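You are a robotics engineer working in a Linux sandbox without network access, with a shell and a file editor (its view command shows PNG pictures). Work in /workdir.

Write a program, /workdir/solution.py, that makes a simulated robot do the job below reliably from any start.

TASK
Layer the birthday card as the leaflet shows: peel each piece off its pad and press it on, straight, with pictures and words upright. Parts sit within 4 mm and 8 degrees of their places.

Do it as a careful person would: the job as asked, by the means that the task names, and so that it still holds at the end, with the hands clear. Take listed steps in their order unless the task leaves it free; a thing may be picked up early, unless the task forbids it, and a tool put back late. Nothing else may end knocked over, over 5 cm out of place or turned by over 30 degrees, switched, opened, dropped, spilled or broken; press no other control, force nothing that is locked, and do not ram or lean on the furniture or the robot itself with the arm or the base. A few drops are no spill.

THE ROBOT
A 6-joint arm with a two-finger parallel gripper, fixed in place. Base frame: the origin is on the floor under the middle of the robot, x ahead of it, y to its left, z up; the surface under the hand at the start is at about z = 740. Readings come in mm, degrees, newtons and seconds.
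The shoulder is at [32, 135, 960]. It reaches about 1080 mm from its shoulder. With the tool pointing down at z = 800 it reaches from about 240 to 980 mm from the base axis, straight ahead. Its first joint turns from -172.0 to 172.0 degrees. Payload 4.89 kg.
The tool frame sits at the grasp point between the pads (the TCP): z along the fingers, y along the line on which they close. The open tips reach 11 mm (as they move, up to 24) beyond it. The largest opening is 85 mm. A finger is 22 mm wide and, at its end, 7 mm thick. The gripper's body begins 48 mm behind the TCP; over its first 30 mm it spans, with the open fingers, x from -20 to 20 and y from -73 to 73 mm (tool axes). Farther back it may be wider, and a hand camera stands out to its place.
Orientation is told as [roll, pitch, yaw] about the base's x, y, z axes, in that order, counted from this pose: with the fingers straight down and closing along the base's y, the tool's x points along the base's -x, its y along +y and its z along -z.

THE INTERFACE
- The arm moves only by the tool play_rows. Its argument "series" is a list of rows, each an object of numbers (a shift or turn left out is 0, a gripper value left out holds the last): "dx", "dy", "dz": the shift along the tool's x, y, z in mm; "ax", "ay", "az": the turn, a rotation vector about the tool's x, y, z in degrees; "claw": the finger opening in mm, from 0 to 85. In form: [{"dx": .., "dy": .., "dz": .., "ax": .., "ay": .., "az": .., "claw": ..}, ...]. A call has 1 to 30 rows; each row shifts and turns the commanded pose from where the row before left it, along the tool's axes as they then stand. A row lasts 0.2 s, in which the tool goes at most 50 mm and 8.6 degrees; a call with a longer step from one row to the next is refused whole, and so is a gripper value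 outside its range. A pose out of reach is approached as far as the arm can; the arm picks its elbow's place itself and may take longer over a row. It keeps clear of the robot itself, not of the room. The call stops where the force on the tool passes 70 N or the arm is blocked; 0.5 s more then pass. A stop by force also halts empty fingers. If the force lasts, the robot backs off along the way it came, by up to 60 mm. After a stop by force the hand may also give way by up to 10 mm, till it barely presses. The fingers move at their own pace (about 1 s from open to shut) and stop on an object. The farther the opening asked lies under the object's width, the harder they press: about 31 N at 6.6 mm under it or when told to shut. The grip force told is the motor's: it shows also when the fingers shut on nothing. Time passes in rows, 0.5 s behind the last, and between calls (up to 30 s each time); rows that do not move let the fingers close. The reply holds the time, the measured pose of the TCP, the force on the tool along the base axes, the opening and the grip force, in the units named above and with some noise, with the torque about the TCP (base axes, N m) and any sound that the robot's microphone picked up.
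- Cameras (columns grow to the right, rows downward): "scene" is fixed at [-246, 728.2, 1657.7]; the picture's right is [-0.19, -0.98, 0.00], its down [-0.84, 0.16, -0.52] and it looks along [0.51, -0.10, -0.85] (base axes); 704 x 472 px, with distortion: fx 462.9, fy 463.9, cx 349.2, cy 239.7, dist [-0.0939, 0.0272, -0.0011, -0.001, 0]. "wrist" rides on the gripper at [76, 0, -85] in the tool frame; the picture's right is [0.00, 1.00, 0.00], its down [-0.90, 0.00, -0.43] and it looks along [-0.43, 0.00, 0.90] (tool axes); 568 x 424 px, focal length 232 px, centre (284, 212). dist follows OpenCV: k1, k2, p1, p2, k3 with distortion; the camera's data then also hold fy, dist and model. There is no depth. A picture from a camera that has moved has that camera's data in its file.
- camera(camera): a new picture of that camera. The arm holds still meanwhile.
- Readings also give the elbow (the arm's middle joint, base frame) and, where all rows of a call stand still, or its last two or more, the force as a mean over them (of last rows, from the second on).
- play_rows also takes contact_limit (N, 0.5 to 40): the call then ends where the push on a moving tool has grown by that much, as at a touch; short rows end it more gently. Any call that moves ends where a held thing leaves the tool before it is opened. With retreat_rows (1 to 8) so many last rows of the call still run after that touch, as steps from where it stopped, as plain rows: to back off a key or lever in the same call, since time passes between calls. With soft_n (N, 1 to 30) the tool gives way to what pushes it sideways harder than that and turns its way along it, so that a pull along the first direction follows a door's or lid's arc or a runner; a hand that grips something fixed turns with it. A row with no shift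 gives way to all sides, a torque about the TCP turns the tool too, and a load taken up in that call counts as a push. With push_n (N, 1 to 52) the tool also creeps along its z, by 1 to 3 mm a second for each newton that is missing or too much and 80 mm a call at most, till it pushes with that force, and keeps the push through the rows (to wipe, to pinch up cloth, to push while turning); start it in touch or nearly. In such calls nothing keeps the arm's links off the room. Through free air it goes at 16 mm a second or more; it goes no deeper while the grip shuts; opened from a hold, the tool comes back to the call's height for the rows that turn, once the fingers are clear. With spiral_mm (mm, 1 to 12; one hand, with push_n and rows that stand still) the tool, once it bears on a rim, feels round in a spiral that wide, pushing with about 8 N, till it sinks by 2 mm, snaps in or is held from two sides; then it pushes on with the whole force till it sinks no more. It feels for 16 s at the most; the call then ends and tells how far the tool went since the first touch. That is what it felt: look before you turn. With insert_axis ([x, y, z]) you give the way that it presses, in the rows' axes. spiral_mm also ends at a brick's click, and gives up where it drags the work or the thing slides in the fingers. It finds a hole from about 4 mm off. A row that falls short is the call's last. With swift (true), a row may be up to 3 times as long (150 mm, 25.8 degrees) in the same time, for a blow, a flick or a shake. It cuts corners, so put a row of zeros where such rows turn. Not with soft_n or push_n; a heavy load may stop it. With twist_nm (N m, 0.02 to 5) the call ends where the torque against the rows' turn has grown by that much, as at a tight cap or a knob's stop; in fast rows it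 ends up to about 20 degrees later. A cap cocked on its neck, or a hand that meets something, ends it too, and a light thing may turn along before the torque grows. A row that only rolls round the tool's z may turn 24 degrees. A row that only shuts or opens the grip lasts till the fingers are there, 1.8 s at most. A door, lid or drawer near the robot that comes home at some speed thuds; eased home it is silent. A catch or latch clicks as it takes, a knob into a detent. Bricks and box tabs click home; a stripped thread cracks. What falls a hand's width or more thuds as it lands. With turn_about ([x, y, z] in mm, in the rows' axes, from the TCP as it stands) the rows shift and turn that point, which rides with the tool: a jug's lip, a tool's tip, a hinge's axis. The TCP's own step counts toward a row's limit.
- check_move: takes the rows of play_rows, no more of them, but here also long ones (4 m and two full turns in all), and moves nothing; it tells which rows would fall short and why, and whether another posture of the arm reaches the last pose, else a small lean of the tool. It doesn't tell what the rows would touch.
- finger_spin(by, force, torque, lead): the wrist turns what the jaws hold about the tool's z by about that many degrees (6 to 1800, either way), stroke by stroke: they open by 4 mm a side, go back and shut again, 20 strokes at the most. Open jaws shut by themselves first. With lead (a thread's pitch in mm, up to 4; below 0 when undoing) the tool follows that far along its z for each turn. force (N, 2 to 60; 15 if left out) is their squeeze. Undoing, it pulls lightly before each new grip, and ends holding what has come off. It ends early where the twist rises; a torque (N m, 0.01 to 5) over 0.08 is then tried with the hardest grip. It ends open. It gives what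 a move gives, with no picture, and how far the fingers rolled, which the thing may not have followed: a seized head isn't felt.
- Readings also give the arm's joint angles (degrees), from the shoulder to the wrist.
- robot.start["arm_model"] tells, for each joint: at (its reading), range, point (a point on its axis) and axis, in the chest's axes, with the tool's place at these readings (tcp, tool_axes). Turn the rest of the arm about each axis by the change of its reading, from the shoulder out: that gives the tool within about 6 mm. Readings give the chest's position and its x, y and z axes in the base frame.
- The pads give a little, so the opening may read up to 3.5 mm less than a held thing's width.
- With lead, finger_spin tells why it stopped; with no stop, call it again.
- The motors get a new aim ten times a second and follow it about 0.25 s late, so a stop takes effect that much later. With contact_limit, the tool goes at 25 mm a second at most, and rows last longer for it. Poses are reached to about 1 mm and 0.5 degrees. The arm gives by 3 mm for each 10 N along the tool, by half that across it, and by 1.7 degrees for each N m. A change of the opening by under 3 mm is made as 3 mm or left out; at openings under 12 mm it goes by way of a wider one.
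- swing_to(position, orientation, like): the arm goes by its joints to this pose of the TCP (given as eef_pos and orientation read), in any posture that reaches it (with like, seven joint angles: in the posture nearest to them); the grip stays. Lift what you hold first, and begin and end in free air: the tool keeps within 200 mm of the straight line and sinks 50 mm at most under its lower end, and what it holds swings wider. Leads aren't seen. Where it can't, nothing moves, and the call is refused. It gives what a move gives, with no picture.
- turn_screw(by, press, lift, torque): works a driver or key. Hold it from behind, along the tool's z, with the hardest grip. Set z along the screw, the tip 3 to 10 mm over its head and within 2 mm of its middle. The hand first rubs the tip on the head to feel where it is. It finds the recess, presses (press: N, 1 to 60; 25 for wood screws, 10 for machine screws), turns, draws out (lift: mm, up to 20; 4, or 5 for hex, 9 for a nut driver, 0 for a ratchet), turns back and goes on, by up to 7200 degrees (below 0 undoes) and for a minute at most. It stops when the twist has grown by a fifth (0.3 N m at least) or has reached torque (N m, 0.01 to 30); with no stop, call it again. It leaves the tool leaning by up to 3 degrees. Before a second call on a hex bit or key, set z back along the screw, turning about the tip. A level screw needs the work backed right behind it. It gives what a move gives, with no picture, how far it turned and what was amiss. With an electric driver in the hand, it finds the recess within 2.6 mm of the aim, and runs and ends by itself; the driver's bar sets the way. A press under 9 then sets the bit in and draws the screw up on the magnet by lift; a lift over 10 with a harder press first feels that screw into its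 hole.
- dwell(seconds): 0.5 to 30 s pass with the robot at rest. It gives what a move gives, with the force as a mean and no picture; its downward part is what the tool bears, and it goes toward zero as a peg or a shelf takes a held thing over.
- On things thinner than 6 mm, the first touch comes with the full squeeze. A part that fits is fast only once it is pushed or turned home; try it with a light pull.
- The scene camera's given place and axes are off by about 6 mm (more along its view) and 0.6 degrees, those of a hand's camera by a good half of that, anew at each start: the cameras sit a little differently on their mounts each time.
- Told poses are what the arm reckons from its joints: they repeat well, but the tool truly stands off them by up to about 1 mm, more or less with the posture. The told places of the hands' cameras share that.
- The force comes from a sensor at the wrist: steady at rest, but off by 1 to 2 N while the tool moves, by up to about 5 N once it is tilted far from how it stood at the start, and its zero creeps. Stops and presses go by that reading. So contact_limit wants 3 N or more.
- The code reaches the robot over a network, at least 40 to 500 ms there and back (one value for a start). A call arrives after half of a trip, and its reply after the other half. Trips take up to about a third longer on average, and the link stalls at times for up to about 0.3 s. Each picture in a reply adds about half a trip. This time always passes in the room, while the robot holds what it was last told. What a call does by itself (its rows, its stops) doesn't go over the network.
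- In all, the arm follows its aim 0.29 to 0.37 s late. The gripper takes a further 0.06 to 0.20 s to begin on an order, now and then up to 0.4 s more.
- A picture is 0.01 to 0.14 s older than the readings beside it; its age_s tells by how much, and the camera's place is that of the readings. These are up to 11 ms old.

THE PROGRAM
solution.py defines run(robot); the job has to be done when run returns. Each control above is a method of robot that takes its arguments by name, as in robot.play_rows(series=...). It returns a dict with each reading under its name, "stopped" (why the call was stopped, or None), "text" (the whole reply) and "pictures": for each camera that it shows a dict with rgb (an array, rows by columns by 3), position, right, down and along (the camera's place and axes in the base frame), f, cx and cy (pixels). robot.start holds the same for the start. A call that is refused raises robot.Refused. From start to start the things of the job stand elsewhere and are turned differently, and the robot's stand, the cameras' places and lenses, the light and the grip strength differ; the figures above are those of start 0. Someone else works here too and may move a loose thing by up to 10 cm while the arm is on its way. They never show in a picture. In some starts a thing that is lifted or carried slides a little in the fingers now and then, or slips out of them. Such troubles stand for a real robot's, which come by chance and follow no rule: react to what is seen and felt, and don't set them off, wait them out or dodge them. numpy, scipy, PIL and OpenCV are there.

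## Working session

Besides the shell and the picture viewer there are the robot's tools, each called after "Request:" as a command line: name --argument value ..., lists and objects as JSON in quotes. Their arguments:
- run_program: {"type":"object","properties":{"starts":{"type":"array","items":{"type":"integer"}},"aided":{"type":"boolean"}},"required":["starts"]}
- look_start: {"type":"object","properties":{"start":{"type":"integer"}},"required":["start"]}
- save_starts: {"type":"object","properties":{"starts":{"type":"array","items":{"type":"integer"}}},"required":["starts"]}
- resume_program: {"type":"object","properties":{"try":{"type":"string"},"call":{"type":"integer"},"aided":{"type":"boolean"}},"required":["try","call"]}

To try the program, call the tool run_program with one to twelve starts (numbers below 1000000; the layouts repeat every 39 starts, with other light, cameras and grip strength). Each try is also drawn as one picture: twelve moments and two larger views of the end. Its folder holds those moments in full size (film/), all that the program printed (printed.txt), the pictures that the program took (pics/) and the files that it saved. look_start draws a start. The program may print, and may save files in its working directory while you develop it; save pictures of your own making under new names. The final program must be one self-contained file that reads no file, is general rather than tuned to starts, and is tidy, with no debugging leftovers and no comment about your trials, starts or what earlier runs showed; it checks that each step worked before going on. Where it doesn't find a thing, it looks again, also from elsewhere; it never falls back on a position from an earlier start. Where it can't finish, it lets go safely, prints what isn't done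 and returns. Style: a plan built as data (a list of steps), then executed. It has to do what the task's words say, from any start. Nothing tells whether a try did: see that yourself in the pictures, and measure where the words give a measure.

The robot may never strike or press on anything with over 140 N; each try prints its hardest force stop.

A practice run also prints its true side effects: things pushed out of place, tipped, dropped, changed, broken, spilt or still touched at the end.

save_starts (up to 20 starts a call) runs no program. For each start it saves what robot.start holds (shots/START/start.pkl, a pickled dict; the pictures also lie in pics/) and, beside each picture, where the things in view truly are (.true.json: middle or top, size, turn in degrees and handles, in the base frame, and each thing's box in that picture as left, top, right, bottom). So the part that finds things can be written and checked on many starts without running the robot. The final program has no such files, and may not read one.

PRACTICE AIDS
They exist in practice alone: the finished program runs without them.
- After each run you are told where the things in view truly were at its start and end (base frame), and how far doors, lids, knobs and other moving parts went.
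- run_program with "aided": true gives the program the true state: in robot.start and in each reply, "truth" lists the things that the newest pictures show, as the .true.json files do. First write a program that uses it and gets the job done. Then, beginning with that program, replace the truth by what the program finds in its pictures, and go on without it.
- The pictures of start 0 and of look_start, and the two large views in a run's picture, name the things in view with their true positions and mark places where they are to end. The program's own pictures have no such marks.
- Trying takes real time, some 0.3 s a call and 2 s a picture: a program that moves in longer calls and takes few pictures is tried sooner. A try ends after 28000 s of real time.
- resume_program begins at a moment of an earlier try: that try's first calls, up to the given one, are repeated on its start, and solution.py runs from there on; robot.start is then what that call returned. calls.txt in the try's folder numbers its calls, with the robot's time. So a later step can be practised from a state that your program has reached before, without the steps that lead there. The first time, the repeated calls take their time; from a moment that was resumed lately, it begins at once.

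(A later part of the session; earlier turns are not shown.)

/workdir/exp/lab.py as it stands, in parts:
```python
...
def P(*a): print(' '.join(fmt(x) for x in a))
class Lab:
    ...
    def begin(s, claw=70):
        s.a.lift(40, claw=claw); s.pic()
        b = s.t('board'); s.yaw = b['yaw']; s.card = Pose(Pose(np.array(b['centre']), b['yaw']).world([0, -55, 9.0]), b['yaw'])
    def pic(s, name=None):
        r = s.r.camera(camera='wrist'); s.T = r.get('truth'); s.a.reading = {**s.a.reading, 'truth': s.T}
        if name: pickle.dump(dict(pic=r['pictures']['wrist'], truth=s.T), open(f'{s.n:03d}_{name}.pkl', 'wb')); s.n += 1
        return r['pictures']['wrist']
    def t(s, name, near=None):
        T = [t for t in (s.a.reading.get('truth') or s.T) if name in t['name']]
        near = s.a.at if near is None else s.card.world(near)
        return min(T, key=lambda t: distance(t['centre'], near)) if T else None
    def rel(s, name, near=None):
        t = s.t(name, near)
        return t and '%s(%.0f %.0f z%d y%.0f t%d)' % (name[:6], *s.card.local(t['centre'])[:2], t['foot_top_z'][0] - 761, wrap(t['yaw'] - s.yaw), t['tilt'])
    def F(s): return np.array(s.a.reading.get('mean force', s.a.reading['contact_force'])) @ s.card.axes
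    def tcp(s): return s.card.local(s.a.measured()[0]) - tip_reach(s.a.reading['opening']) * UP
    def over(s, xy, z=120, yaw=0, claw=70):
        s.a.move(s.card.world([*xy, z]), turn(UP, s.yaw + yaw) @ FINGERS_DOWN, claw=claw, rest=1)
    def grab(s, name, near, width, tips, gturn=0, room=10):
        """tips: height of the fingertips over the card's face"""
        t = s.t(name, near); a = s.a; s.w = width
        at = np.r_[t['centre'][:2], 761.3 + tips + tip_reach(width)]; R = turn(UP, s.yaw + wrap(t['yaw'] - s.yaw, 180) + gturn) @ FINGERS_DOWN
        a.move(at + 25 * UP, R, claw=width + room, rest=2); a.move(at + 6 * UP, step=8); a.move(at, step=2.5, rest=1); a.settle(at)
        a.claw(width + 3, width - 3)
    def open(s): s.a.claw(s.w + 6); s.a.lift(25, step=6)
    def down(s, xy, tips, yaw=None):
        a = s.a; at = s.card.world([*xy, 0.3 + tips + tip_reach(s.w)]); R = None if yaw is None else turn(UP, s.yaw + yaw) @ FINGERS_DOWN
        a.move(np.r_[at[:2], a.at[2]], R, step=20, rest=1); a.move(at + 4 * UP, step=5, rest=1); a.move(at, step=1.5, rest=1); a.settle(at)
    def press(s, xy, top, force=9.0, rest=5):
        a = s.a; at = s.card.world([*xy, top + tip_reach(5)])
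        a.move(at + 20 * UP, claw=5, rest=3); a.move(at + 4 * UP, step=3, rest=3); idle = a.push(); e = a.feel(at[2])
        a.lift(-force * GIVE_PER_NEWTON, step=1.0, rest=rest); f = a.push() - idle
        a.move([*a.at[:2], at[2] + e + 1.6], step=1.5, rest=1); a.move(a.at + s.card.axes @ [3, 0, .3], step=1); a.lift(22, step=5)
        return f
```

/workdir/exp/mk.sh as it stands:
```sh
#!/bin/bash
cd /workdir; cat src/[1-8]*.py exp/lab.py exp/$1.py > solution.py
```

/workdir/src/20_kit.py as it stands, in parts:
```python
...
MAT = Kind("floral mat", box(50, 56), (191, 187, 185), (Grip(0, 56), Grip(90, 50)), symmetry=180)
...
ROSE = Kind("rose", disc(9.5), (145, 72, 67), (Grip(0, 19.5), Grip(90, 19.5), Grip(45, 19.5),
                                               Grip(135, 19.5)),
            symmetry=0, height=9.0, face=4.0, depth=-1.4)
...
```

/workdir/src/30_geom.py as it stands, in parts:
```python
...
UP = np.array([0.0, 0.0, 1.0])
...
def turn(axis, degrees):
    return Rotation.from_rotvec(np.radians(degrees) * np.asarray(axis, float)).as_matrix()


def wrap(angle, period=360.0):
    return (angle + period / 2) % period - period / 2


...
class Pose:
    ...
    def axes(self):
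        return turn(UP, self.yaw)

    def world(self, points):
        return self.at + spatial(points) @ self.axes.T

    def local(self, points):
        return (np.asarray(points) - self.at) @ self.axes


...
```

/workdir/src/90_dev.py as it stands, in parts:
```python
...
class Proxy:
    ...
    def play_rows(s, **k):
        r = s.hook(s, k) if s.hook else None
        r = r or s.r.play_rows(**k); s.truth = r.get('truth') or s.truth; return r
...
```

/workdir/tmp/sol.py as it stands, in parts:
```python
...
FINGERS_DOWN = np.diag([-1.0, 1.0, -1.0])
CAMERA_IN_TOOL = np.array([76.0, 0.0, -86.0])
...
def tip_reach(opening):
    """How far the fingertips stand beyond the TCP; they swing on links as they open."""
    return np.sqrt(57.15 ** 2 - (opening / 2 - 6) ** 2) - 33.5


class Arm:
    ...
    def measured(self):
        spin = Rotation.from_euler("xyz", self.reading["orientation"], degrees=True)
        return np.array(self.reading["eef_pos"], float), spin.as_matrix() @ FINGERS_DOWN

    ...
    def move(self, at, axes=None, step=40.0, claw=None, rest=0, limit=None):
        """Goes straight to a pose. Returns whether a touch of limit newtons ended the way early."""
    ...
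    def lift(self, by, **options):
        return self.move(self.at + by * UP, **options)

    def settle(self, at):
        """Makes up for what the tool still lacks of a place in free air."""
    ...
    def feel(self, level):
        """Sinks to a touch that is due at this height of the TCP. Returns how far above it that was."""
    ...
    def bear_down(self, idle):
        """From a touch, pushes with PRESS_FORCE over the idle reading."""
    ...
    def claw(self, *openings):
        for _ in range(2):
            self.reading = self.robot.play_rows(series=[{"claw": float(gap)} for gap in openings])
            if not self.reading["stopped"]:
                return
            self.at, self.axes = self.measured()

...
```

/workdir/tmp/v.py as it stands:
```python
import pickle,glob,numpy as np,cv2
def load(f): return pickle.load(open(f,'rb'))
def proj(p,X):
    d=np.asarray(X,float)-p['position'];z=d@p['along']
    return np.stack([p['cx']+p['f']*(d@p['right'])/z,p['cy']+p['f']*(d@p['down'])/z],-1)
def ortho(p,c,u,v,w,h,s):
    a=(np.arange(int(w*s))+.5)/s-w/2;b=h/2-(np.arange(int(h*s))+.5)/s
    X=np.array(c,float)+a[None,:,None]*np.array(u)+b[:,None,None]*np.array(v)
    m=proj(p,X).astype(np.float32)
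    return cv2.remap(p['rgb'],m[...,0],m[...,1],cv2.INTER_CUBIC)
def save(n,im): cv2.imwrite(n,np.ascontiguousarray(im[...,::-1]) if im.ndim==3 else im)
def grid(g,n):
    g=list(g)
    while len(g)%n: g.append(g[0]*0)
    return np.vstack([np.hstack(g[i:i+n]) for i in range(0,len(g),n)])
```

```bash
cd /workdir
cat > exp/e2.py <<'EOF'
def run(robot):
    L = Lab(robot); a = L.a; L.begin(); L.over((0, 0), 250, 90); L.pic()
    def look(xy): L.over(xy, 150); L.pic()
    def where(name, xy): t = L.t(name, xy); return L.card.local(t['centre'])[:2], t['foot_top_z'][0] - 761
    def test(tag, name, xy, w, under='blank', way=(1, 0), above=0.7):
        look(xy); xy, z = where(name, xy)
        L.grab(name, xy, w, z + above); s0 = L.rel(name); u0 = L.rel(under)
        at = a.at.copy(); fs = []
        for i in range(3): a.lift(1.6, rest=2); fs.append(L.F()[2])
        P(tag, s0, u0, '-> lifted', L.rel(name), L.rel(under), fs)
        bonded = L.t('blank')['foot_top_z'][0] > 760
        if bonded:
            a.move(at, step=2, rest=2); a.settle(at); fs = []
            for i in range(10):
                a.move(a.at + L.card.axes @ [.8 * way[0], .8 * way[1], 0], rest=2); fs.append(L.F()[:2] @ way)
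            a.lift(5, step=2, rest=2); P('   shear', fs, L.rel(name), L.rel(under), L.rel('blank'))
        a.lift(20, step=5)
    def fetch(name, xy, w, tips=0.5): look(xy); L.grab(name, xy, w, tips); a.lift(24, step=5)
    def drop(xy, z=24): a.move(L.card.world([*xy, z + tip_reach(L.w)]), turn(UP, L.yaw) @ FINGERS_DOWN, step=20, rest=1); a.claw(L.w + 8)
    fetch('dandelion', (-175, 85), 48); drop((0, -41)); test('tile fell on card', 'dandelion', (0, -41), 48)
    L.down((0, -41), 0.7); L.open(); L.press((0, -41), 4); test('tile pressed on card', 'dandelion', (0, -41), 48)
    drop((48, 12)); test('tile fell on mat', 'dandelion', (48, 12), 48, 'floral')
    drop((-130, 150)); test('tile fell on foil on pad', 'dandelion', (-130, 150), 48, 'foil')
    drop((-200, 160)); test('tile fell on board', 'dandelion', (-200, 160), 48)
    drop((-339, -15)); test('tile fell on mat on pad', 'dandelion', (-339, -15), 48, 'floral')
    L.down((-200, 160), -5); L.open()
    fetch('rose', (175, -15), 19.5, 4.4); drop((60, -41)); test('rose fell on card', 'rose', (60, -41), 19.5, above=1.4)
    drop((56, 12)); test('rose fell on mat', 'rose', (56, 12), 19.5, 'floral', above=1.4)
    L.down((175, -15), 4.4); L.open()
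    fetch('purple', (175, 85), 26); drop((60, -41)); test('purple fell on card', 'purple', (60, -41), 26)
    drop((56, 12)); test('purple fell on mat', 'purple', (56, 12), 26, 'floral')
    L.down((175, 85), 3.7); L.open()
    fetch('sentiment', (75, 145), 19); drop((18, 12)); test('words fell on mats', 'sentiment', (18, 12), 19, 'floral')
    drop((0, -41)); test('words fell on card', 'sentiment', (0, -41), 19)
EOF
exp/mk.sh e2
```

```text
(no output)
```

Request:
resume_program --try "024_start31" --call 59 --aided true

```text
start 31: the program ran to its end; ended at 460 s after 230 calls; force stops 0; side effects: bc words is still touched; picture: runs/026_start31/film.png
truly, at the start (base frame, mm): floral mat middle [560.0, 505.0, 766.0], turned -90.0 degrees; dandelion tile middle [660.0, 505.0, 766.0], turned -90.0 degrees; floral mat middle [560.0, 587.0, 766.0], turned -90.0 degrees; dandelion tile middle [660.0, 587.0, 766.0], turned -90.0 degrees; floral mat middle [560.0, 669.0, 766.0], turned -90.0 degrees; dandelion tile middle [660.0, 669.0, 766.0], turned -90.0 degrees; mug topper middle [660.0, 75.0, 766.0], turned -90.0 degrees; purple butterfly topper middle [660.0, 155.0, 766.0], turned -90.0 degrees; yellow butterfly topper middle [660.0, -5.0, 766.0], turned -90.0 degrees; champagne foil strip middle [720.0, 405.0, 766.0], turned -90.0 degrees; sentiment strip middle [720.0, 255.0, 766.0], turned -90.0 degrees; paper rose middle [560.0, 155.0, 769.0], turned -90.0 degrees; paper rose middle [560.0, 95.0, 769.0], turned -90.0 degrees; resin bow middle [560.0, 15.0, 768.0], turned -90.0 degrees; penciled card blank middle [575.0, 330.0, 760.0], turned -90.0 degrees; card making board middle [630.0, 330.0, 752.0], turned -90.0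 degrees
truly, at the end (base frame, mm): floral mat middle [588.0, 274.0, 763.0], turned -90.0 degrees; dandelion tile middle [533.0, 330.0, 763.0], turned -90.0 degrees; floral mat middle [586.0, 329.0, 763.0], turned -90.0 degrees; dandelion tile middle [735.0, 530.0, 757.0], turned -88.0 degrees; floral mat middle [560.0, 669.0, 766.0], turned -90.0 degrees; dandelion tile middle [660.0, 669.0, 766.0], turned -90.0 degrees; champagne foil strip middle [720.0, 405.0, 766.0], turned -90.0 degrees; sentiment strip middle [534.0, 330.0, 792.0], turned -90.0 degrees; paper rose middle [560.0, 154.0, 769.0], turned -99.0 degrees; paper rose middle [560.0, 95.0, 769.0], turned -90.0 degrees; resin bow middle [560.0, 15.0, 768.0], turned -90.0 degrees; penciled card blank middle [574.0, 330.0, 760.0], turned -90.0 degrees; card making board middle [630.0, 330.0, 752.0], turned -90.0 degrees; birthday card leaflet middle [917.0, 342.0, 873.0], turned -91.0 degrees
tile fell on card dandel(-0 -41 z0 y0 t0) blank(0 0 z-2 y0 t0) -> lifted dandel(-0 -41 z0 y0 t0) blank(0 0 z-2 y0 t0) [11.5 7.0 4.3]
tile pressed on card dandel(-0 -41 z0 y0 t0) blank(0 0 z-2 y0 t0) -> lifted dandel(-0 -42 z0 y0 t0) blank(-0 -1 z-2 y0 t0) [10.9 6.7 4.3]
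tile fell on mat dandel(-0 -41 z0 y0 t0) floral(1 11 z0 y0 t0) -> lifted dandel(-0 -42 z0 y0 t0) floral(1 11 z0 y0 t0) [9.0 6.3 4.1]
tile fell on foil on pad dandel(-257 85 z3 y0 t0) foil(-75 145 z3 y0 t0) -> lifted dandel(-257 85 z8 y0 t0) foil(-75 145 z3 y0 t0) [-0.16 -0.50 -0.68]
tile fell on board dandel(-200 160 z-6 y0 t0) blank(-0 -1 z-2 y0 t0) -> lifted dandel(-200 160 z-1 y0 t0) blank(-0 -1 z-2 y0 t0) [-0.19 -0.29 -0.61]
tile fell on mat on pad dandel(-339 -15 z7 y2 t0) floral(-339 -15 z3 y0 t0) -> lifted dandel(-339 -15 z12 y2 t0) floral(-339 -15 z3 y0 t0) [-0.18 -0.28 -0.54]
rose fell on card rose(61 -40 z0 y0 t0) blank(-0 -1 z-2 y0 t0) -> lifted rose(61 -40 z5 y0 t0) blank(-0 -1 z-2 y0 t0) [-0.23 -0.45 -0.50]
rose fell on mat rose(56 12 z4 y-9 t0) floral(56 13 z0 y0 t0) -> lifted rose(56 12 z9 y-9 t0) floral(56 13 z0 y0 t0) [-0.15 -0.29 -0.52]
purple fell on card purple(60 -41 z0 y0 t0) blank(-0 -1 z-2 y0 t0) -> lifted purple(60 -41 z4 y0 t0) blank(-0 -1 z-2 y0 t0) [0.09 -0.19 -0.31]
purple fell on mat purple(56 12 z4 y-1 t0) floral(56 13 z0 y0 t0) -> lifted purple(56 12 z8 y-1 t0) floral(56 13 z0 y0 t0) [-0.05 -0.51 -0.58]
words fell on mats sentim(18 12 z4 y0 t0) floral(1 11 z0 y0 t0) -> lifted sentim(18 13 z9 y0 t0) floral(1 11 z0 y0 t0) [-0.47 -0.40 -0.61]
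words fell on card sentim(-0 -41 z4 y0 t0) blank(-0 -1 z-2 y0 t0) -> lifted sentim(-0 -41 z9 y0 t0) blank(-0 -1 z-2 y0 t0) [-0.19 -0.40 -0.46]
```

```bash
cd /workdir && cat runs/026_start31/printed.txt
```

```text
tile fell on card dandel(-0 -41 z0 y0 t0) blank(0 0 z-2 y0 t0) -> lifted dandel(-0 -41 z0 y0 t0) blank(0 0 z-2 y0 t0) [11.5 7.0 4.3]
tile pressed on card dandel(-0 -41 z0 y0 t0) blank(0 0 z-2 y0 t0) -> lifted dandel(-0 -42 z0 y0 t0) blank(-0 -1 z-2 y0 t0) [10.9 6.7 4.3]
tile fell on mat dandel(-0 -41 z0 y0 t0) floral(1 11 z0 y0 t0) -> lifted dandel(-0 -42 z0 y0 t0) floral(1 11 z0 y0 t0) [9.0 6.3 4.1]
tile fell on foil on pad dandel(-257 85 z3 y0 t0) foil(-75 145 z3 y0 t0) -> lifted dandel(-257 85 z8 y0 t0) foil(-75 145 z3 y0 t0) [-0.16 -0.50 -0.68]
tile fell on board dandel(-200 160 z-6 y0 t0) blank(-0 -1 z-2 y0 t0) -> lifted dandel(-200 160 z-1 y0 t0) blank(-0 -1 z-2 y0 t0) [-0.19 -0.29 -0.61]
tile fell on mat on pad dandel(-339 -15 z7 y2 t0) floral(-339 -15 z3 y0 t0) -> lifted dandel(-339 -15 z12 y2 t0) floral(-339 -15 z3 y0 t0) [-0.18 -0.28 -0.54]
rose fell on card rose(61 -40 z0 y0 t0) blank(-0 -1 z-2 y0 t0) -> lifted rose(61 -40 z5 y0 t0) blank(-0 -1 z-2 y0 t0) [-0.23 -0.45 -0.50]
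rose fell on mat rose(56 12 z4 y-9 t0) floral(56 13 z0 y0 t0) -> lifted rose(56 12 z9 y-9 t0) floral(56 13 z0 y0 t0) [-0.15 -0.29 -0.52]
purple fell on card purple(60 -41 z0 y0 t0) blank(-0 -1 z-2 y0 t0) -> lifted purple(60 -41 z4 y0 t0) blank(-0 -1 z-2 y0 t0) [0.09 -0.19 -0.31]
purple fell on mat purple(56 12 z4 y-1 t0) floral(56 13 z0 y0 t0) -> lifted purple(56 12 z8 y-1 t0) floral(56 13 z0 y0 t0) [-0.05 -0.51 -0.58]
words fell on mats sentim(18 12 z4 y0 t0) floral(1 11 z0 y0 t0) -> lifted sentim(18 13 z9 y0 t0) floral(1 11 z0 y0 t0) [-0.47 -0.40 -0.61]
words fell on card sentim(-0 -41 z4 y0 t0) blank(-0 -1 z-2 y0 t0) -> lifted sentim(-0 -41 z9 y0 t0) blank(-0 -1 z-2 y0 t0) [-0.19 -0.40 -0.46]
```

View /workdir/runs/026_start31/film.png

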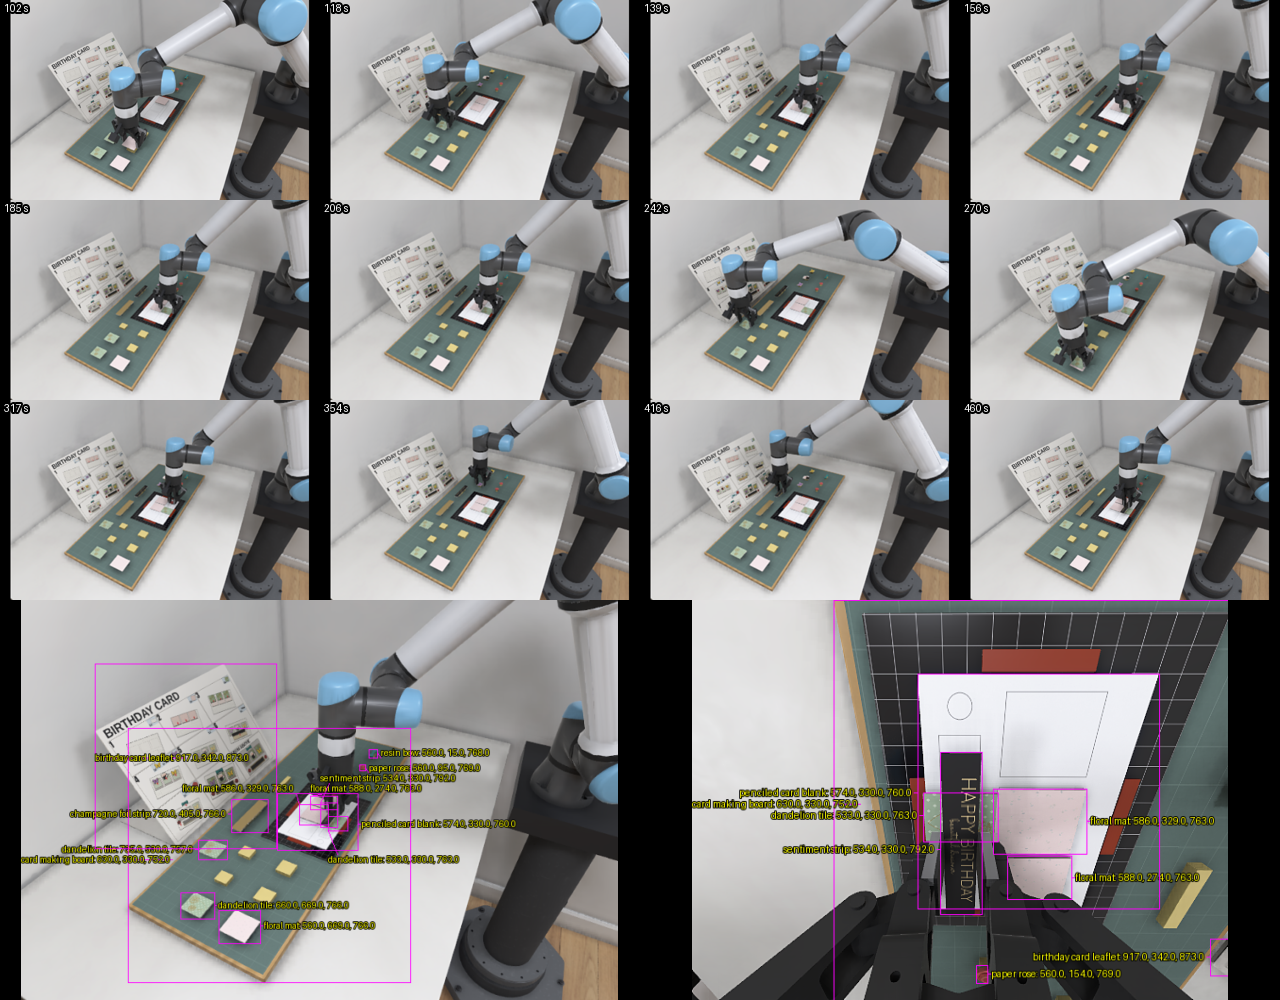

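```bash
cd /workdir && cat > tmp/calls.py <<'EOF'
import sys,re
d=sys.argv[1]; calls=[(int(l.split()[0]),float(l.split()[1])) for l in open(d+'/calls.txt') if l[0].isdigit()]
out=[]
for l in open(d+'/log.txt'):
    if l.startswith('--') and re.search(sys.argv[2],l):
        t=float(l.split()[-3]); out.append('%s:%d'%(l.split()[1],max([c for c,tt in calls if tt<=t+0.05] or [0])))
print(' '.join(out))
EOF
python3 tmp/calls.py runs/024_start14 'locate'
python3 - <<'EOF'
s=open('/workdir/exp/lab.py').read()
s+='''    def look(L, xy): L.over(xy, 150); L.pic()
    def where(L, name, xy): t = L.t(name, xy); return L.card.local(t['centre'])[:2], t['foot_top_z'][0] - 761
    def lifttest(L):
        a = L.a; at = a.at.copy(); a.lift(4.5, step=2, rest=2); t = L.t('blank'); b = t['foot_top_z'][1] > 762
        a.move(at + UP, step=2, rest=1); return b
    def test(L, tag, name, xy, w, under='blank', way=(1, 0), above=0.7, gturn=0, shear=True):
        a = L.a; L.look(xy); xy, z = L.where(name, xy)
        L.grab(name, xy, w, z + above, gturn); s0 = L.rel(name); u0 = L.rel(under); f0 = L.F()
        at = a.at.copy(); a.lift(4.5, step=2, rest=2)
        bonded = L.t('blank')['foot_top_z'][1] > 762
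        P(tag, 'BONDED' if bonded else 'free', s0, u0, f0, '->', L.rel(name), L.rel(under))
        if bonded:
            a.move(at, step=2, rest=2); a.settle(at); fs = []
            if not shear: return bonded
            for i in range(10):
                a.move(a.at + L.card.axes @ [.8 * way[0], .8 * way[1], 0], rest=2); fs.append(L.F()[:2] @ way)
            a.lift(4.5, step=2, rest=2); P('   shear', fs, L.rel(name), L.rel(under), L.rel('blank'))
        a.lift(20, step=5)
        return bonded
    def fetch(L, name, xy, w, tips=0.5, gturn=0): L.look(xy); L.grab(name, xy, w, tips, gturn); L.a.lift(24, step=5)
    def drop(L, xy, z=24): L.a.move(L.card.world([*xy, z + tip_reach(L.w)]), step=20, rest=1); L.a.claw(L.w + 8)
'''
open('/workdir/exp/lab.py','w').write(s)
EOF
cat > exp/e3.py <<'EOF'
def run(robot):
    L = Lab(robot); a = L.a; L.begin()
    L.fetch('dandelion', (-175, 85), 48); L.drop((0, -43)); L.test('tile fell on card', 'dandelion', (0, -43), 42, gturn=90)
    L.down((0, -43), 0.7); L.open(); L.press((0, -43), 4); L.test('tile pressed on card', 'dandelion', (0, -43), 42, gturn=90)
    L.drop((-28, 12)); L.test('tile fell on 2 mats', 'dandelion', (-28, 12), 48, 'floral')
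    L.drop((48, 12)); L.test('tile fell on mat', 'dandelion', (48, 12), 48, 'floral')
    L.down((40, 12), 4.7); L.open(); L.press((40, 12), 8); L.test('tile pressed off', 'dandelion', (40, 12), 48, 'floral')
    L.down((56, 12), 4.7); L.open(); L.press((56, 12), 8); L.test('tile pressed', 'dandelion', (56, 12), 48, 'floral', way=(0, 1))
    L.down((56, 12), 4.7); L.open(); L.press((56, 12), 8)
    L.fetch('yellow', (335, 85), 26); L.drop((56, 10)); L.test('yellow fell on tile', 'yellow', (56, 10), 26, 'dandelion')
    L.down((56, 6), 8.7); L.open(); L.press((56, 6), 12); L.test('yellow pressed on tile', 'yellow', (56, 6), 26, 'dandelion')
    L.down((0, 6), 4.7); L.open(); L.press((0, 6), 8); L.test('yellow pressed on mat', 'yellow', (0, 6), 26, 'floral')
    L.down((335, 85), 3.7); L.open()
    L.fetch('foil', (-75, 145), 26); L.drop((0, -38)); L.test('foil fell on card', 'foil', (0, -38), 26)
    L.down((0, -41), 0.7); L.open(); L.press((0, -41), 4)
    L.fetch('sentiment', (75, 145), 19); L.drop((5, -41)); L.test('words fell on foil', 'sentiment', (5, -41), 19, 'foil', way=(-1, 0))
    L.down((0, -41), 4.7); L.open(); L.press((0, -41), 8); L.test('words pressed on foil', 'sentiment', (5, -41), 19, 'foil', way=(-1, 0))
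    L.down((0, -41), 4.7); L.open(); L.press((0, -41), 8)
EOF
exp/mk.sh e3
```

```text
locate_0:23 locate_1:47 locate_2:76 locate_3:104 locate_4:133 locate_5:164 locate_6:210 locate_7:233 locate_8:260 locate_9:286 locate_10:318 locate_11:344 locate_11:365 locate_12:385 locate_13:408
```

Request:
resume_program --try "024_start14" --call 104 --aided true

```text
start 14: the program ran to its end; ended at 678 s after 312 calls; force stops 0; side effects: none; picture: runs/027_start14/film.png
truly, at the start (base frame, mm): floral mat middle [145.0, 788.0, 766.0], turned -45.0 degrees; dandelion tile middle [216.0, 859.0, 766.0], turned -45.0 degrees; floral mat middle [87.0, 846.0, 766.0], turned -45.0 degrees; dandelion tile middle [158.0, 917.0, 766.0], turned -45.0 degrees; floral mat middle [29.0, 904.0, 766.0], turned -45.0 degrees; dandelion tile middle [100.0, 975.0, 766.0], turned -45.0 degrees; mug topper middle [519.0, 555.0, 766.0], turned -45.0 degrees; purple butterfly topper middle [463.0, 612.0, 766.0], turned -45.0 degrees; yellow butterfly topper middle [576.0, 499.0, 766.0], turned -45.0 degrees; champagne foil strip middle [329.0, 831.0, 766.0], turned -45.0 degrees; sentiment strip middle [435.0, 725.0, 766.0], turned -45.0 degrees; paper rose middle [392.0, 541.0, 769.0], turned -45.0 degrees; paper rose middle [435.0, 499.0, 769.0], turned -45.0 degrees; resin bow middle [491.0, 442.0, 768.0], turned -45.0 degrees; penciled card blank middle [279.0, 675.0, 760.0], turned -45.0 degrees; card making board middle [318.0, 714.0, 752.0], turned -45.0 degrees
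truly, at the end (base frame, mm): floral mat middle [329.0, 643.0, 763.0], turned -45.0 degrees; dandelion tile middle [287.0, 685.0, 763.0], turned -44.0 degrees; floral mat middle [336.0, 637.0, 767.0], turned -44.0 degrees; dandelion tile middle [158.0, 917.0, 766.0], turned -45.0 degrees; floral mat middle [249.0, 723.0, 763.0], turned -45.0 degrees; dandelion tile middle [100.0, 975.0, 766.0], turned -45.0 degrees; mug topper middle [520.0, 555.0, 766.0], turned -45.0 degrees; yellow butterfly topper middle [576.0, 498.0, 766.0], turned -42.0 degrees; champagne foil strip middle [250.0, 646.0, 763.0], turned -45.0 degrees; sentiment strip middle [250.0, 646.0, 767.0], turned -46.0 degrees; paper rose middle [393.0, 541.0, 769.0], turned -45.0 degrees; penciled card blank middle [279.0, 675.0, 760.0], turned -45.0 degrees; card making board middle [318.0, 714.0, 752.0], turned -45.0 degrees; birthday card leaflet middle [499.0, 927.0, 873.0], turned -44.0 degrees
tile fell on card free dandel(0 -44 z0 y0 t0) blank(-1 1 z-2 y0 t0) [-0.15 0.57 -0.13] -> dandel(0 -44 z4 y0 t0) blank(-1 1 z-2 y0 t0)
tile pressed on card BONDED dandel(1 -43 z0 y0 t0) blank(-0 1 z-2 y0 t0) [0.20 -0.14 -0.33] -> dandel(1 -43 z4 y0 t0) blank(-0 1 z2 y0 t0)
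   shear [-2.0 -1.7 -1.2 -3.1 -5.1 -7.1 -10.5 -10.7 -3.6 -2.6] dandel(8 -43 z1 y0 t0) blank(1 1 z-2 y0 t0) blank(1 1 z-2 y0 t0)
tile fell on 2 mats BONDED dandel(-28 12 z4 y0 t0) floral(-55 13 z0 y0 t0) [0.37 -0.22 0.02] -> dandel(-28 12 z8 y0 t0) floral(-55 13 z4 y0 t0)
   shear [0.21 -1.9 -3.6 -3.6 -1.1 -3.5 -3.8 -2.2 -1.6 -4.2] dandel(-20 11 z8 y0 t0) floral(8 13 z4 y0 t0) blank(1 -1 z-2 y0 t0)
tile fell on mat free dandel(47 11 z8 y0 t0) floral(58 13 z0 y0 t0) [0.06 0.18 -0.16] -> dandel(47 11 z12 y0 t0) floral(59 12 z0 y0 t0)
tile pressed off free dandel(29 12 z0 y1 t14) floral(59 13 z0 y0 t0) [-0.01 -1.7 6.2] -> dandel(29 12 z1 y1 t14) floral(59 13 z0 y0 t0)
tile pressed free dandel(55 13 z8 y1 t0) floral(58 13 z0 y0 t0) [0.01 0.21 -0.23] -> dandel(55 13 z12 y1 t0) floral(58 13 z0 y0 t0)
yellow fell on tile free yellow(56 10 z12 y3 t0) dandel(55 13 z8 y1 t0) [-0.57 0.78 0.03] -> yellow(56 10 z16 y3 t0) dandel(55 13 z8 y1 t0)
yellow pressed on tile free yellow(56 6 z12 y3 t0) dandel(55 13 z8 y2 t0) [-0.32 0.66 -0.09] -> yellow(56 6 z16 y3 t0) dandel(55 13 z12 y2 t0)
yellow pressed on mat free yellow(-1 6 z4 y3 t0) floral(-56 12 z0 y0 t0) [0.03 0.34 -0.87] -> yellow(-1 6 z8 y3 t0) floral(-56 12 z0 y0 t0)
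foil fell on card free foil(0 -38 z0 y0 t0) blank(0 -0 z-2 y0 t0) [-0.26 0.77 -0.63] -> foil(0 -38 z4 y0 t0) blank(0 -0 z-2 y0 t0)
words fell on foil free sentim(5 -42 z4 y-1 t0) foil(0 -41 z0 y0 t0) [-0.47 0.56 -0.64] -> sentim(5 -42 z9 y-1 t0) foil(0 -41 z0 y0 t0)
words pressed on foil free sentim(0 -41 z4 y-1 t0) foil(0 -41 z0 y0 t0) [-0.39 0.21 -0.64] -> sentim(0 -41 z8 y-1 t0) foil(0 -41 z0 y0 t0)
```

```bash
cd /workdir && cat runs/027_start14/printed.txt
```

```text
tile fell on card free dandel(0 -44 z0 y0 t0) blank(-1 1 z-2 y0 t0) [-0.15 0.57 -0.13] -> dandel(0 -44 z4 y0 t0) blank(-1 1 z-2 y0 t0)
tile pressed on card BONDED dandel(1 -43 z0 y0 t0) blank(-0 1 z-2 y0 t0) [0.20 -0.14 -0.33] -> dandel(1 -43 z4 y0 t0) blank(-0 1 z2 y0 t0)
   shear [-2.0 -1.7 -1.2 -3.1 -5.1 -7.1 -10.5 -10.7 -3.6 -2.6] dandel(8 -43 z1 y0 t0) blank(1 1 z-2 y0 t0) blank(1 1 z-2 y0 t0)
tile fell on 2 mats BONDED dandel(-28 12 z4 y0 t0) floral(-55 13 z0 y0 t0) [0.37 -0.22 0.02] -> dandel(-28 12 z8 y0 t0) floral(-55 13 z4 y0 t0)
   shear [0.21 -1.9 -3.6 -3.6 -1.1 -3.5 -3.8 -2.2 -1.6 -4.2] dandel(-20 11 z8 y0 t0) floral(8 13 z4 y0 t0) blank(1 -1 z-2 y0 t0)
tile fell on mat free dandel(47 11 z8 y0 t0) floral(58 13 z0 y0 t0) [0.06 0.18 -0.16] -> dandel(47 11 z12 y0 t0) floral(59 12 z0 y0 t0)
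tile pressed off free dandel(29 12 z0 y1 t14) floral(59 13 z0 y0 t0) [-0.01 -1.7 6.2] -> dandel(29 12 z1 y1 t14) floral(59 13 z0 y0 t0)
tile pressed free dandel(55 13 z8 y1 t0) floral(58 13 z0 y0 t0) [0.01 0.21 -0.23] -> dandel(55 13 z12 y1 t0) floral(58 13 z0 y0 t0)
yellow fell on tile free yellow(56 10 z12 y3 t0) dandel(55 13 z8 y1 t0) [-0.57 0.78 0.03] -> yellow(56 10 z16 y3 t0) dandel(55 13 z8 y1 t0)
yellow pressed on tile free yellow(56 6 z12 y3 t0) dandel(55 13 z8 y2 t0) [-0.32 0.66 -0.09] -> yellow(56 6 z16 y3 t0) dandel(55 13 z12 y2 t0)
yellow pressed on mat free yellow(-1 6 z4 y3 t0) floral(-56 12 z0 y0 t0) [0.03 0.34 -0.87] -> yellow(-1 6 z8 y3 t0) floral(-56 12 z0 y0 t0)
foil fell on card free foil(0 -38 z0 y0 t0) blank(0 -0 z-2 y0 t0) [-0.26 0.77 -0.63] -> foil(0 -38 z4 y0 t0) blank(0 -0 z-2 y0 t0)
words fell on foil free sentim(5 -42 z4 y-1 t0) foil(0 -41 z0 y0 t0) [-0.47 0.56 -0.64] -> sentim(5 -42 z9 y-1 t0) foil(0 -41 z0 y0 t0)
words pressed on foil free sentim(0 -41 z4 y-1 t0) foil(0 -41 z0 y0 t0) [-0.39 0.21 -0.64] -> sentim(0 -41 z8 y-1 t0) foil(0 -41 z0 y0 t0)
```

```bash
cd /workdir
cat runs/020_start14/printed.txt | cut -c1-200 | head -20; tail -3 runs/024_start14/calls.txt
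cat >> exp/lab.py <<'EOF'
    def on_card(L):
        T = L.a.reading.get('truth') or L.T; c = [t for t in T if 'blank' in t['name']][0]
        return [(t['name'][:6], int(round(np.linalg.norm(np.subtract(t['centre'], c['centre'])))), t['tilt']) for t in T if t['name'].split()[-1] not in ('board', 'leaflet')]
    def tilttest(L, xy=(-56, 12)):
        a = L.a; L.over((0, 0), 150); L.pic('flat'); P('flat', L.on_card())
        t = L.t('floral', xy); at = np.r_[t['centre'][:2], 761.3 + 0.7 + tip_reach(56)]; R = turn(UP, t['yaw']) @ FINGERS_DOWN
        a.move(at + 30 * UP, R, claw=62, rest=2); a.move(at + 8 * UP, step=8); a.move(at, step=2.5, rest=1); a.settle(at); a.claw(59, 53)
        a.lift(5, step=2, rest=1); a.lift(150, step=15, rest=1); L.pic('up'); P('up', L.rel('blank'))
        a.move(a.at, turn(L.card.axes[:, 0], 75) @ a.axes, rest=5); L.pic('tilt'); P('tilt', L.on_card())
        L.r.play_rows(series=[{'dz': d} for d in (25, -25, 0, 25, -25, 0)] + [{'dy': d} for d in (30, -30, 0, 30, -30, 0, 0, 0)]); L.pic('shaken'); P('shaken', L.on_card())
EOF
cat > exp/e4.py <<'EOF'
def run(robot):
    L = Lab(robot); L.begin(); L.tilttest()
EOF
exp/mk.sh e4
```

```text
[('float', 763, 0), ('danle', 767, 0), ('float', 763, 0), ('danle', 767, 0), ('float', 763, 0), ('danle', 767, 0), ('muger', 780, 0), ('purer', 771, 0), ('yeler', 771, 0), ('chaip', 763, 0), ('senip',
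[('float', 763, 0), ('danle', 767, 0), ('float', 763, 0), ('danle', 767, 0), ('float', 763, 0), ('danle', 767, 0), ('muger', 918, 60), ('purer', 771, 0), ('yeler', 771, 0), ('chaip', 763, 0), ('senip'
430 639.6 s play_rows
431 643.0 s play_rows
432 643.2 s camera
```

Request:
resume_program --try "024_start14" --call 430 --aided true

```text
start 14: the program ran to its end; ended at 661 s after 16 calls; force stops 0; side effects: bc card tipped; bc mat2 is still touched; picture: runs/028_start14/film.png
truly, at the start (base frame, mm): floral mat middle [145.0, 788.0, 766.0], turned -45.0 degrees; dandelion tile middle [216.0, 859.0, 766.0], turned -45.0 degrees; floral mat middle [87.0, 846.0, 766.0], turned -45.0 degrees; dandelion tile middle [158.0, 917.0, 766.0], turned -45.0 degrees; floral mat middle [29.0, 904.0, 766.0], turned -45.0 degrees; dandelion tile middle [100.0, 975.0, 766.0], turned -45.0 degrees; mug topper middle [519.0, 555.0, 766.0], turned -45.0 degrees; purple butterfly topper middle [463.0, 612.0, 766.0], turned -45.0 degrees; yellow butterfly topper middle [576.0, 499.0, 766.0], turned -45.0 degrees; champagne foil strip middle [329.0, 831.0, 766.0], turned -45.0 degrees; sentiment strip middle [435.0, 725.0, 766.0], turned -45.0 degrees; paper rose middle [392.0, 541.0, 769.0], turned -45.0 degrees; paper rose middle [435.0, 499.0, 769.0], turned -45.0 degrees; resin bow middle [491.0, 442.0, 768.0], turned -45.0 degrees; penciled card blank middle [279.0, 675.0, 760.0], turned -45.0 degrees; card making board middle [318.0, 714.0, 752.0], turned -45.0 degrees
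truly, at the end (base frame, mm): floral mat middle [340.0, 659.0, 930.0], turned -45.0 degrees; dandelion tile middle [338.0, 655.0, 931.0], turned -45.0 degrees; floral mat middle [301.0, 697.0, 930.0], turned -45.0 degrees; dandelion tile middle [298.0, 694.0, 931.0], turned -45.0 degrees; floral mat middle [261.0, 736.0, 931.0], turned -45.0 degrees; dandelion tile middle [258.0, 734.0, 932.0], turned -45.0 degrees; mug topper middle [295.0, 692.0, 932.0], turned -45.0 degrees; purple butterfly topper middle [254.0, 731.0, 927.0], turned -45.0 degrees; yellow butterfly topper middle [333.0, 652.0, 926.0], turned -45.0 degrees; champagne foil strip middle [291.0, 687.0, 880.0], turned -45.0 degrees; sentiment strip middle [288.0, 685.0, 880.0], turned -45.0 degrees; paper rose middle [237.0, 737.0, 879.0], turned -45.0 degrees; resin bow middle [307.0, 703.0, 971.0], turned -45.0 degrees; penciled card blank middle [300.0, 697.0, 917.0], turned -45.0 degrees; card making board middle [318.0, 714.0, 752.0], turned -45.0 degrees; birthday card leaflet middle [499.0, 927.0, 873.0], turned -44.0 degrees
flat [[floral 57 0] [dandel 58 0] [floral 13 0] [dandel 14 0] [floral 57 0] [dandel 58 0] [mug to 17 0] [purple 58 0] [yellow 57 0] [champa 40 0] [sentim 41 0] [paper  83 0] [paper  85 0] [resin  55 0] [pencil 0 0]]
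up blank(0 -0 z152 y0 t0)
tilt [[floral 57 75] [dandel 58 75] [floral 13 75] [dandel 14 75] [floral 57 75] [dandel 58 75] [mug to 17 75] [purple 58 75] [yellow 57 75] [champa 39 75] [sentim 41 75] [paper  84 75] [paper  187 180] [resin  55 75] [pencil 0 75]]
shaken [[floral 57 75] [dandel 58 75] [floral 13 75] [dandel 14 75] [floral 57 75] [dandel 58 75] [mug to 17 75] [purple 58 75] [yellow 57 75] [champa 39 75] [sentim 41 75] [paper  84 75] [paper  187 180] [resin  55 75] [pencil 0 75]]
```

```bash
cd /workdir
cat > exp/e5.py <<'EOF'
def run(robot):
    L = Lab(robot); a = L.a; L.begin()
    for xy in ((175, -15), (315, -15)):
      for lean, d in ((30, 50), (45, 60), (52, 75)):
        R = turn(UP, L.yaw + 90) @ turn([0, 1, 0], -lean) @ FINGERS_DOWN
        along = R @ [-0.43, 0, 0.9]; down = R @ [-0.9, 0, -0.43]
        ray = along - 0.45 * down; ray /= np.linalg.norm(ray)
        at = L.card.world([*xy, 8]) - d * ray - R @ CAMERA_IN_TOOL
        P(L.card.local(at), L.card.local(at + R @ CAMERA_IN_TOOL))
        a.move(at + 60 * UP, R, claw=85); a.move(at, step=6, limit=6, rest=1); L.pic('side'); a.lift(60)
EOF
exp/mk.sh e5
```

```text
(no output)
```

Request:
resume_program --try "024_start14" --call 286 --aided true

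```text
start 14: the program ran to its end; ended at 467 s after 26 calls; force stops 0; side effects: none; picture: runs/029_start14/film.png
truly, at the start (base frame, mm): floral mat middle [145.0, 788.0, 766.0], turned -45.0 degrees; dandelion tile middle [216.0, 859.0, 766.0], turned -45.0 degrees; floral mat middle [87.0, 846.0, 766.0], turned -45.0 degrees; dandelion tile middle [158.0, 917.0, 766.0], turned -45.0 degrees; floral mat middle [29.0, 904.0, 766.0], turned -45.0 degrees; dandelion tile middle [100.0, 975.0, 766.0], turned -45.0 degrees; mug topper middle [519.0, 555.0, 766.0], turned -45.0 degrees; purple butterfly topper middle [463.0, 612.0, 766.0], turned -45.0 degrees; yellow butterfly topper middle [576.0, 499.0, 766.0], turned -45.0 degrees; champagne foil strip middle [329.0, 831.0, 766.0], turned -45.0 degrees; sentiment strip middle [435.0, 725.0, 766.0], turned -45.0 degrees; paper rose middle [392.0, 541.0, 769.0], turned -45.0 degrees; paper rose middle [435.0, 499.0, 769.0], turned -45.0 degrees; resin bow middle [491.0, 442.0, 768.0], turned -45.0 degrees; penciled card blank middle [279.0, 675.0, 760.0], turned -45.0 degrees; card making board middle [318.0, 714.0, 752.0], turned -45.0 degrees
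truly, at the end (base frame, mm): floral mat middle [327.0, 645.0, 763.0], turned -45.0 degrees; dandelion tile middle [328.0, 644.0, 767.0], turned -45.0 degrees; floral mat middle [289.0, 684.0, 763.0], turned -45.0 degrees; dandelion tile middle [288.0, 684.0, 767.0], turned -45.0 degrees; floral mat middle [249.0, 724.0, 763.0], turned -45.0 degrees; dandelion tile middle [249.0, 725.0, 767.0], turned -46.0 degrees; mug topper middle [288.0, 685.0, 771.0], turned -46.0 degrees; purple butterfly topper middle [244.0, 721.0, 771.0], turned -46.0 degrees; yellow butterfly topper middle [322.0, 641.0, 771.0], turned -46.0 degrees; champagne foil strip middle [329.0, 831.0, 766.0], turned -45.0 degrees; sentiment strip middle [435.0, 725.0, 766.0], turned -45.0 degrees; paper rose middle [392.0, 541.0, 769.0], turned -45.0 degrees; paper rose middle [435.0, 499.0, 769.0], turned -45.0 degrees; resin bow middle [491.0, 442.0, 768.0], turned -45.0 degrees; penciled card blank middle [279.0, 676.0, 760.0], turned -45.0 degrees; card making board middle [318.0, 714.0, 752.0], turned -45.0 degrees
[175.0 67.8 14.2] [175.0 -41.0 50.7]
[175.0 56.2 42.4] [175.0 -58.4 49.4]
[175.0 39.4 59.8] [175.0 -75.1 52.8]
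[315.0 67.8 14.2] [315.0 -41.0 50.7]
[315.0 56.2 42.4] [315.0 -58.4 49.4]
[315.0 39.4 59.8] [315.0 -75.1 52.8]
```

```bash
cd /workdir && python3 -c "
import sys; sys.path.insert(0,'tmp')
from v import *
fs=sorted(glob.glob('runs/029_start14/*.pkl'))
save('tmp/a.png',grid([cv2.resize(load(f)['pic']['rgb'][20:200,164:404],None,fx=2.2,fy=2.2,interpolation=cv2.INTER_CUBIC) for f in fs],3))"
```

```text
(no output)
```

View /workdir/tmp/a.png

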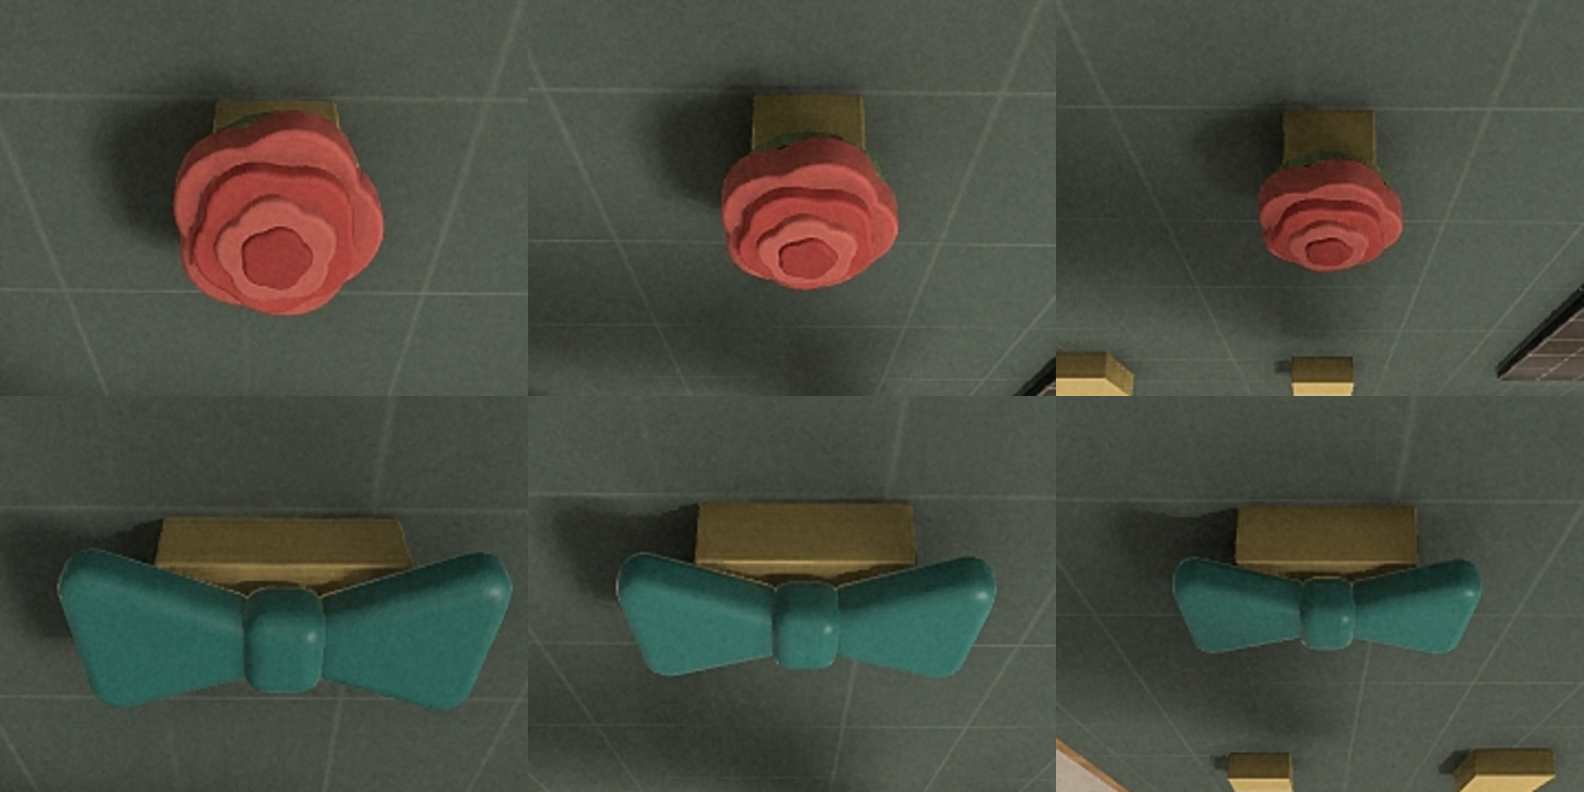

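```bash
cd /workdir && cat >> exp/lab.py <<'EOF'
    def take(L, name, xy, w, above=1.4, gturn=0):
        a = L.a; L.look(xy); t = L.t(name, xy); xy, z = L.where(name, xy); L.w = w
        at = np.r_[t['centre'][:2], 761.3 + z + above + tip_reach(w)]; R = turn(UP, L.yaw + gturn + (wrap(t['yaw'] - L.yaw, 180) if name != 'rose' else 0)) @ FINGERS_DOWN
        a.move(at + 25 * UP, R, claw=w + 8, rest=2); a.move(at, step=3, rest=1); a.settle(at); a.claw(w + 3, w - 3)
        if z < 2: a.move(a.at + L.card.axes @ [-5 * np.sign(xy[0] + .1), 0, 0], step=1.5)
        a.lift(24, step=5)
    def touch(L, xy, above=1.4, yaw=None):
        a = L.a; at = L.card.world([*xy, 0.3 + above + tip_reach(L.w)]); R = None if yaw is None else turn(UP, L.yaw + yaw) @ FINGERS_DOWN
        a.move(np.r_[at[:2], a.at[2]], R, step=20, rest=1); a.move(at + 5 * UP, step=5, rest=3); L.idle = L.F(); a.settle(np.r_[at[:2], a.measured()[0][2]])
        return a.feel(at[2])
    def slidetest(L, items):
        a = L.a; L.look((0, -20)); before = [L.where(n, xy)[0] for n, xy in items]
        t = L.t('floral', (-56, 12)); at = np.r_[t['centre'][:2], 761.3 + 0.7 + tip_reach(56)]; R = turn(UP, t['yaw']) @ FINGERS_DOWN
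        a.move(at + 30 * UP, R, claw=62, rest=2); a.move(at, step=3, rest=1); a.settle(at); a.claw(59, 53)
        a.lift(4, step=2); a.lift(140, step=25); a.move(a.at, turn(L.card.axes[:, 0], -52) @ R, rest=2); a.move(a.at, R)
        a.move(at + 6 * UP, R, step=25, rest=2); a.settle(at + 6 * UP); a.move(at, step=2, rest=1); a.claw(62); a.lift(25, step=6)
        L.look((0, -20)); after = [L.where(n, xy)[0] for n, xy in items]
        return ['held' if np.linalg.norm(p - q) < 3 else 'LOOSE' for p, q in zip(before, after)], L.rel('blank')
EOF
cat > exp/e6.py <<'EOF'
def run(robot):
    L = Lab(robot); a = L.a; L.begin()
    def fix(mode, xy, top):
        e = L.touch(xy); out = [mode, e, L.F() - L.idle]
        if mode[0] == 'h':
            a.bear_down(L.idle[2]); out += [L.F() - L.idle, L.tcp()[2]]
            if mode == 'h_relax': a.move([*a.at[:2], a.measured()[0][2] - .5], step=1.0, rest=2); out += [L.F() - L.idle]
            if mode == 'h_half': a.lift(2, step=1, rest=2); out += [L.F() - L.idle]
            L.open()
        else:
            L.open(); out += [L.press(xy, top, float(mode[1:]), 3)]
        return out
    items = [('rose', (-73, -41)), ('rose', (73, -41)), ('bow', (0, -41))]; src = [(175, -15), (235, -15), (315, -15)]
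    for modes in [('h_relax', 'h_load', 'h_relax'), ('h_load', 'h_relax', 'h_load'), ('h_half', 'h_half', 'h_half')] * 3:
        outs = []
        for (n, xy), s, m in zip(items, src, modes):
            L.take(n, s, 19.5 if n == 'rose' else 39, gturn=90); outs.append(fix(m, xy, 9 if n == 'rose' else 7.5) + [L.rel(n, xy)])
        res, c = L.slidetest(items); src = [xy for _, xy in items]
        for r, o in zip(res, outs): P(r, *o)
        P(c)
EOF
exp/mk.sh e6
```

```text
(no output)
```

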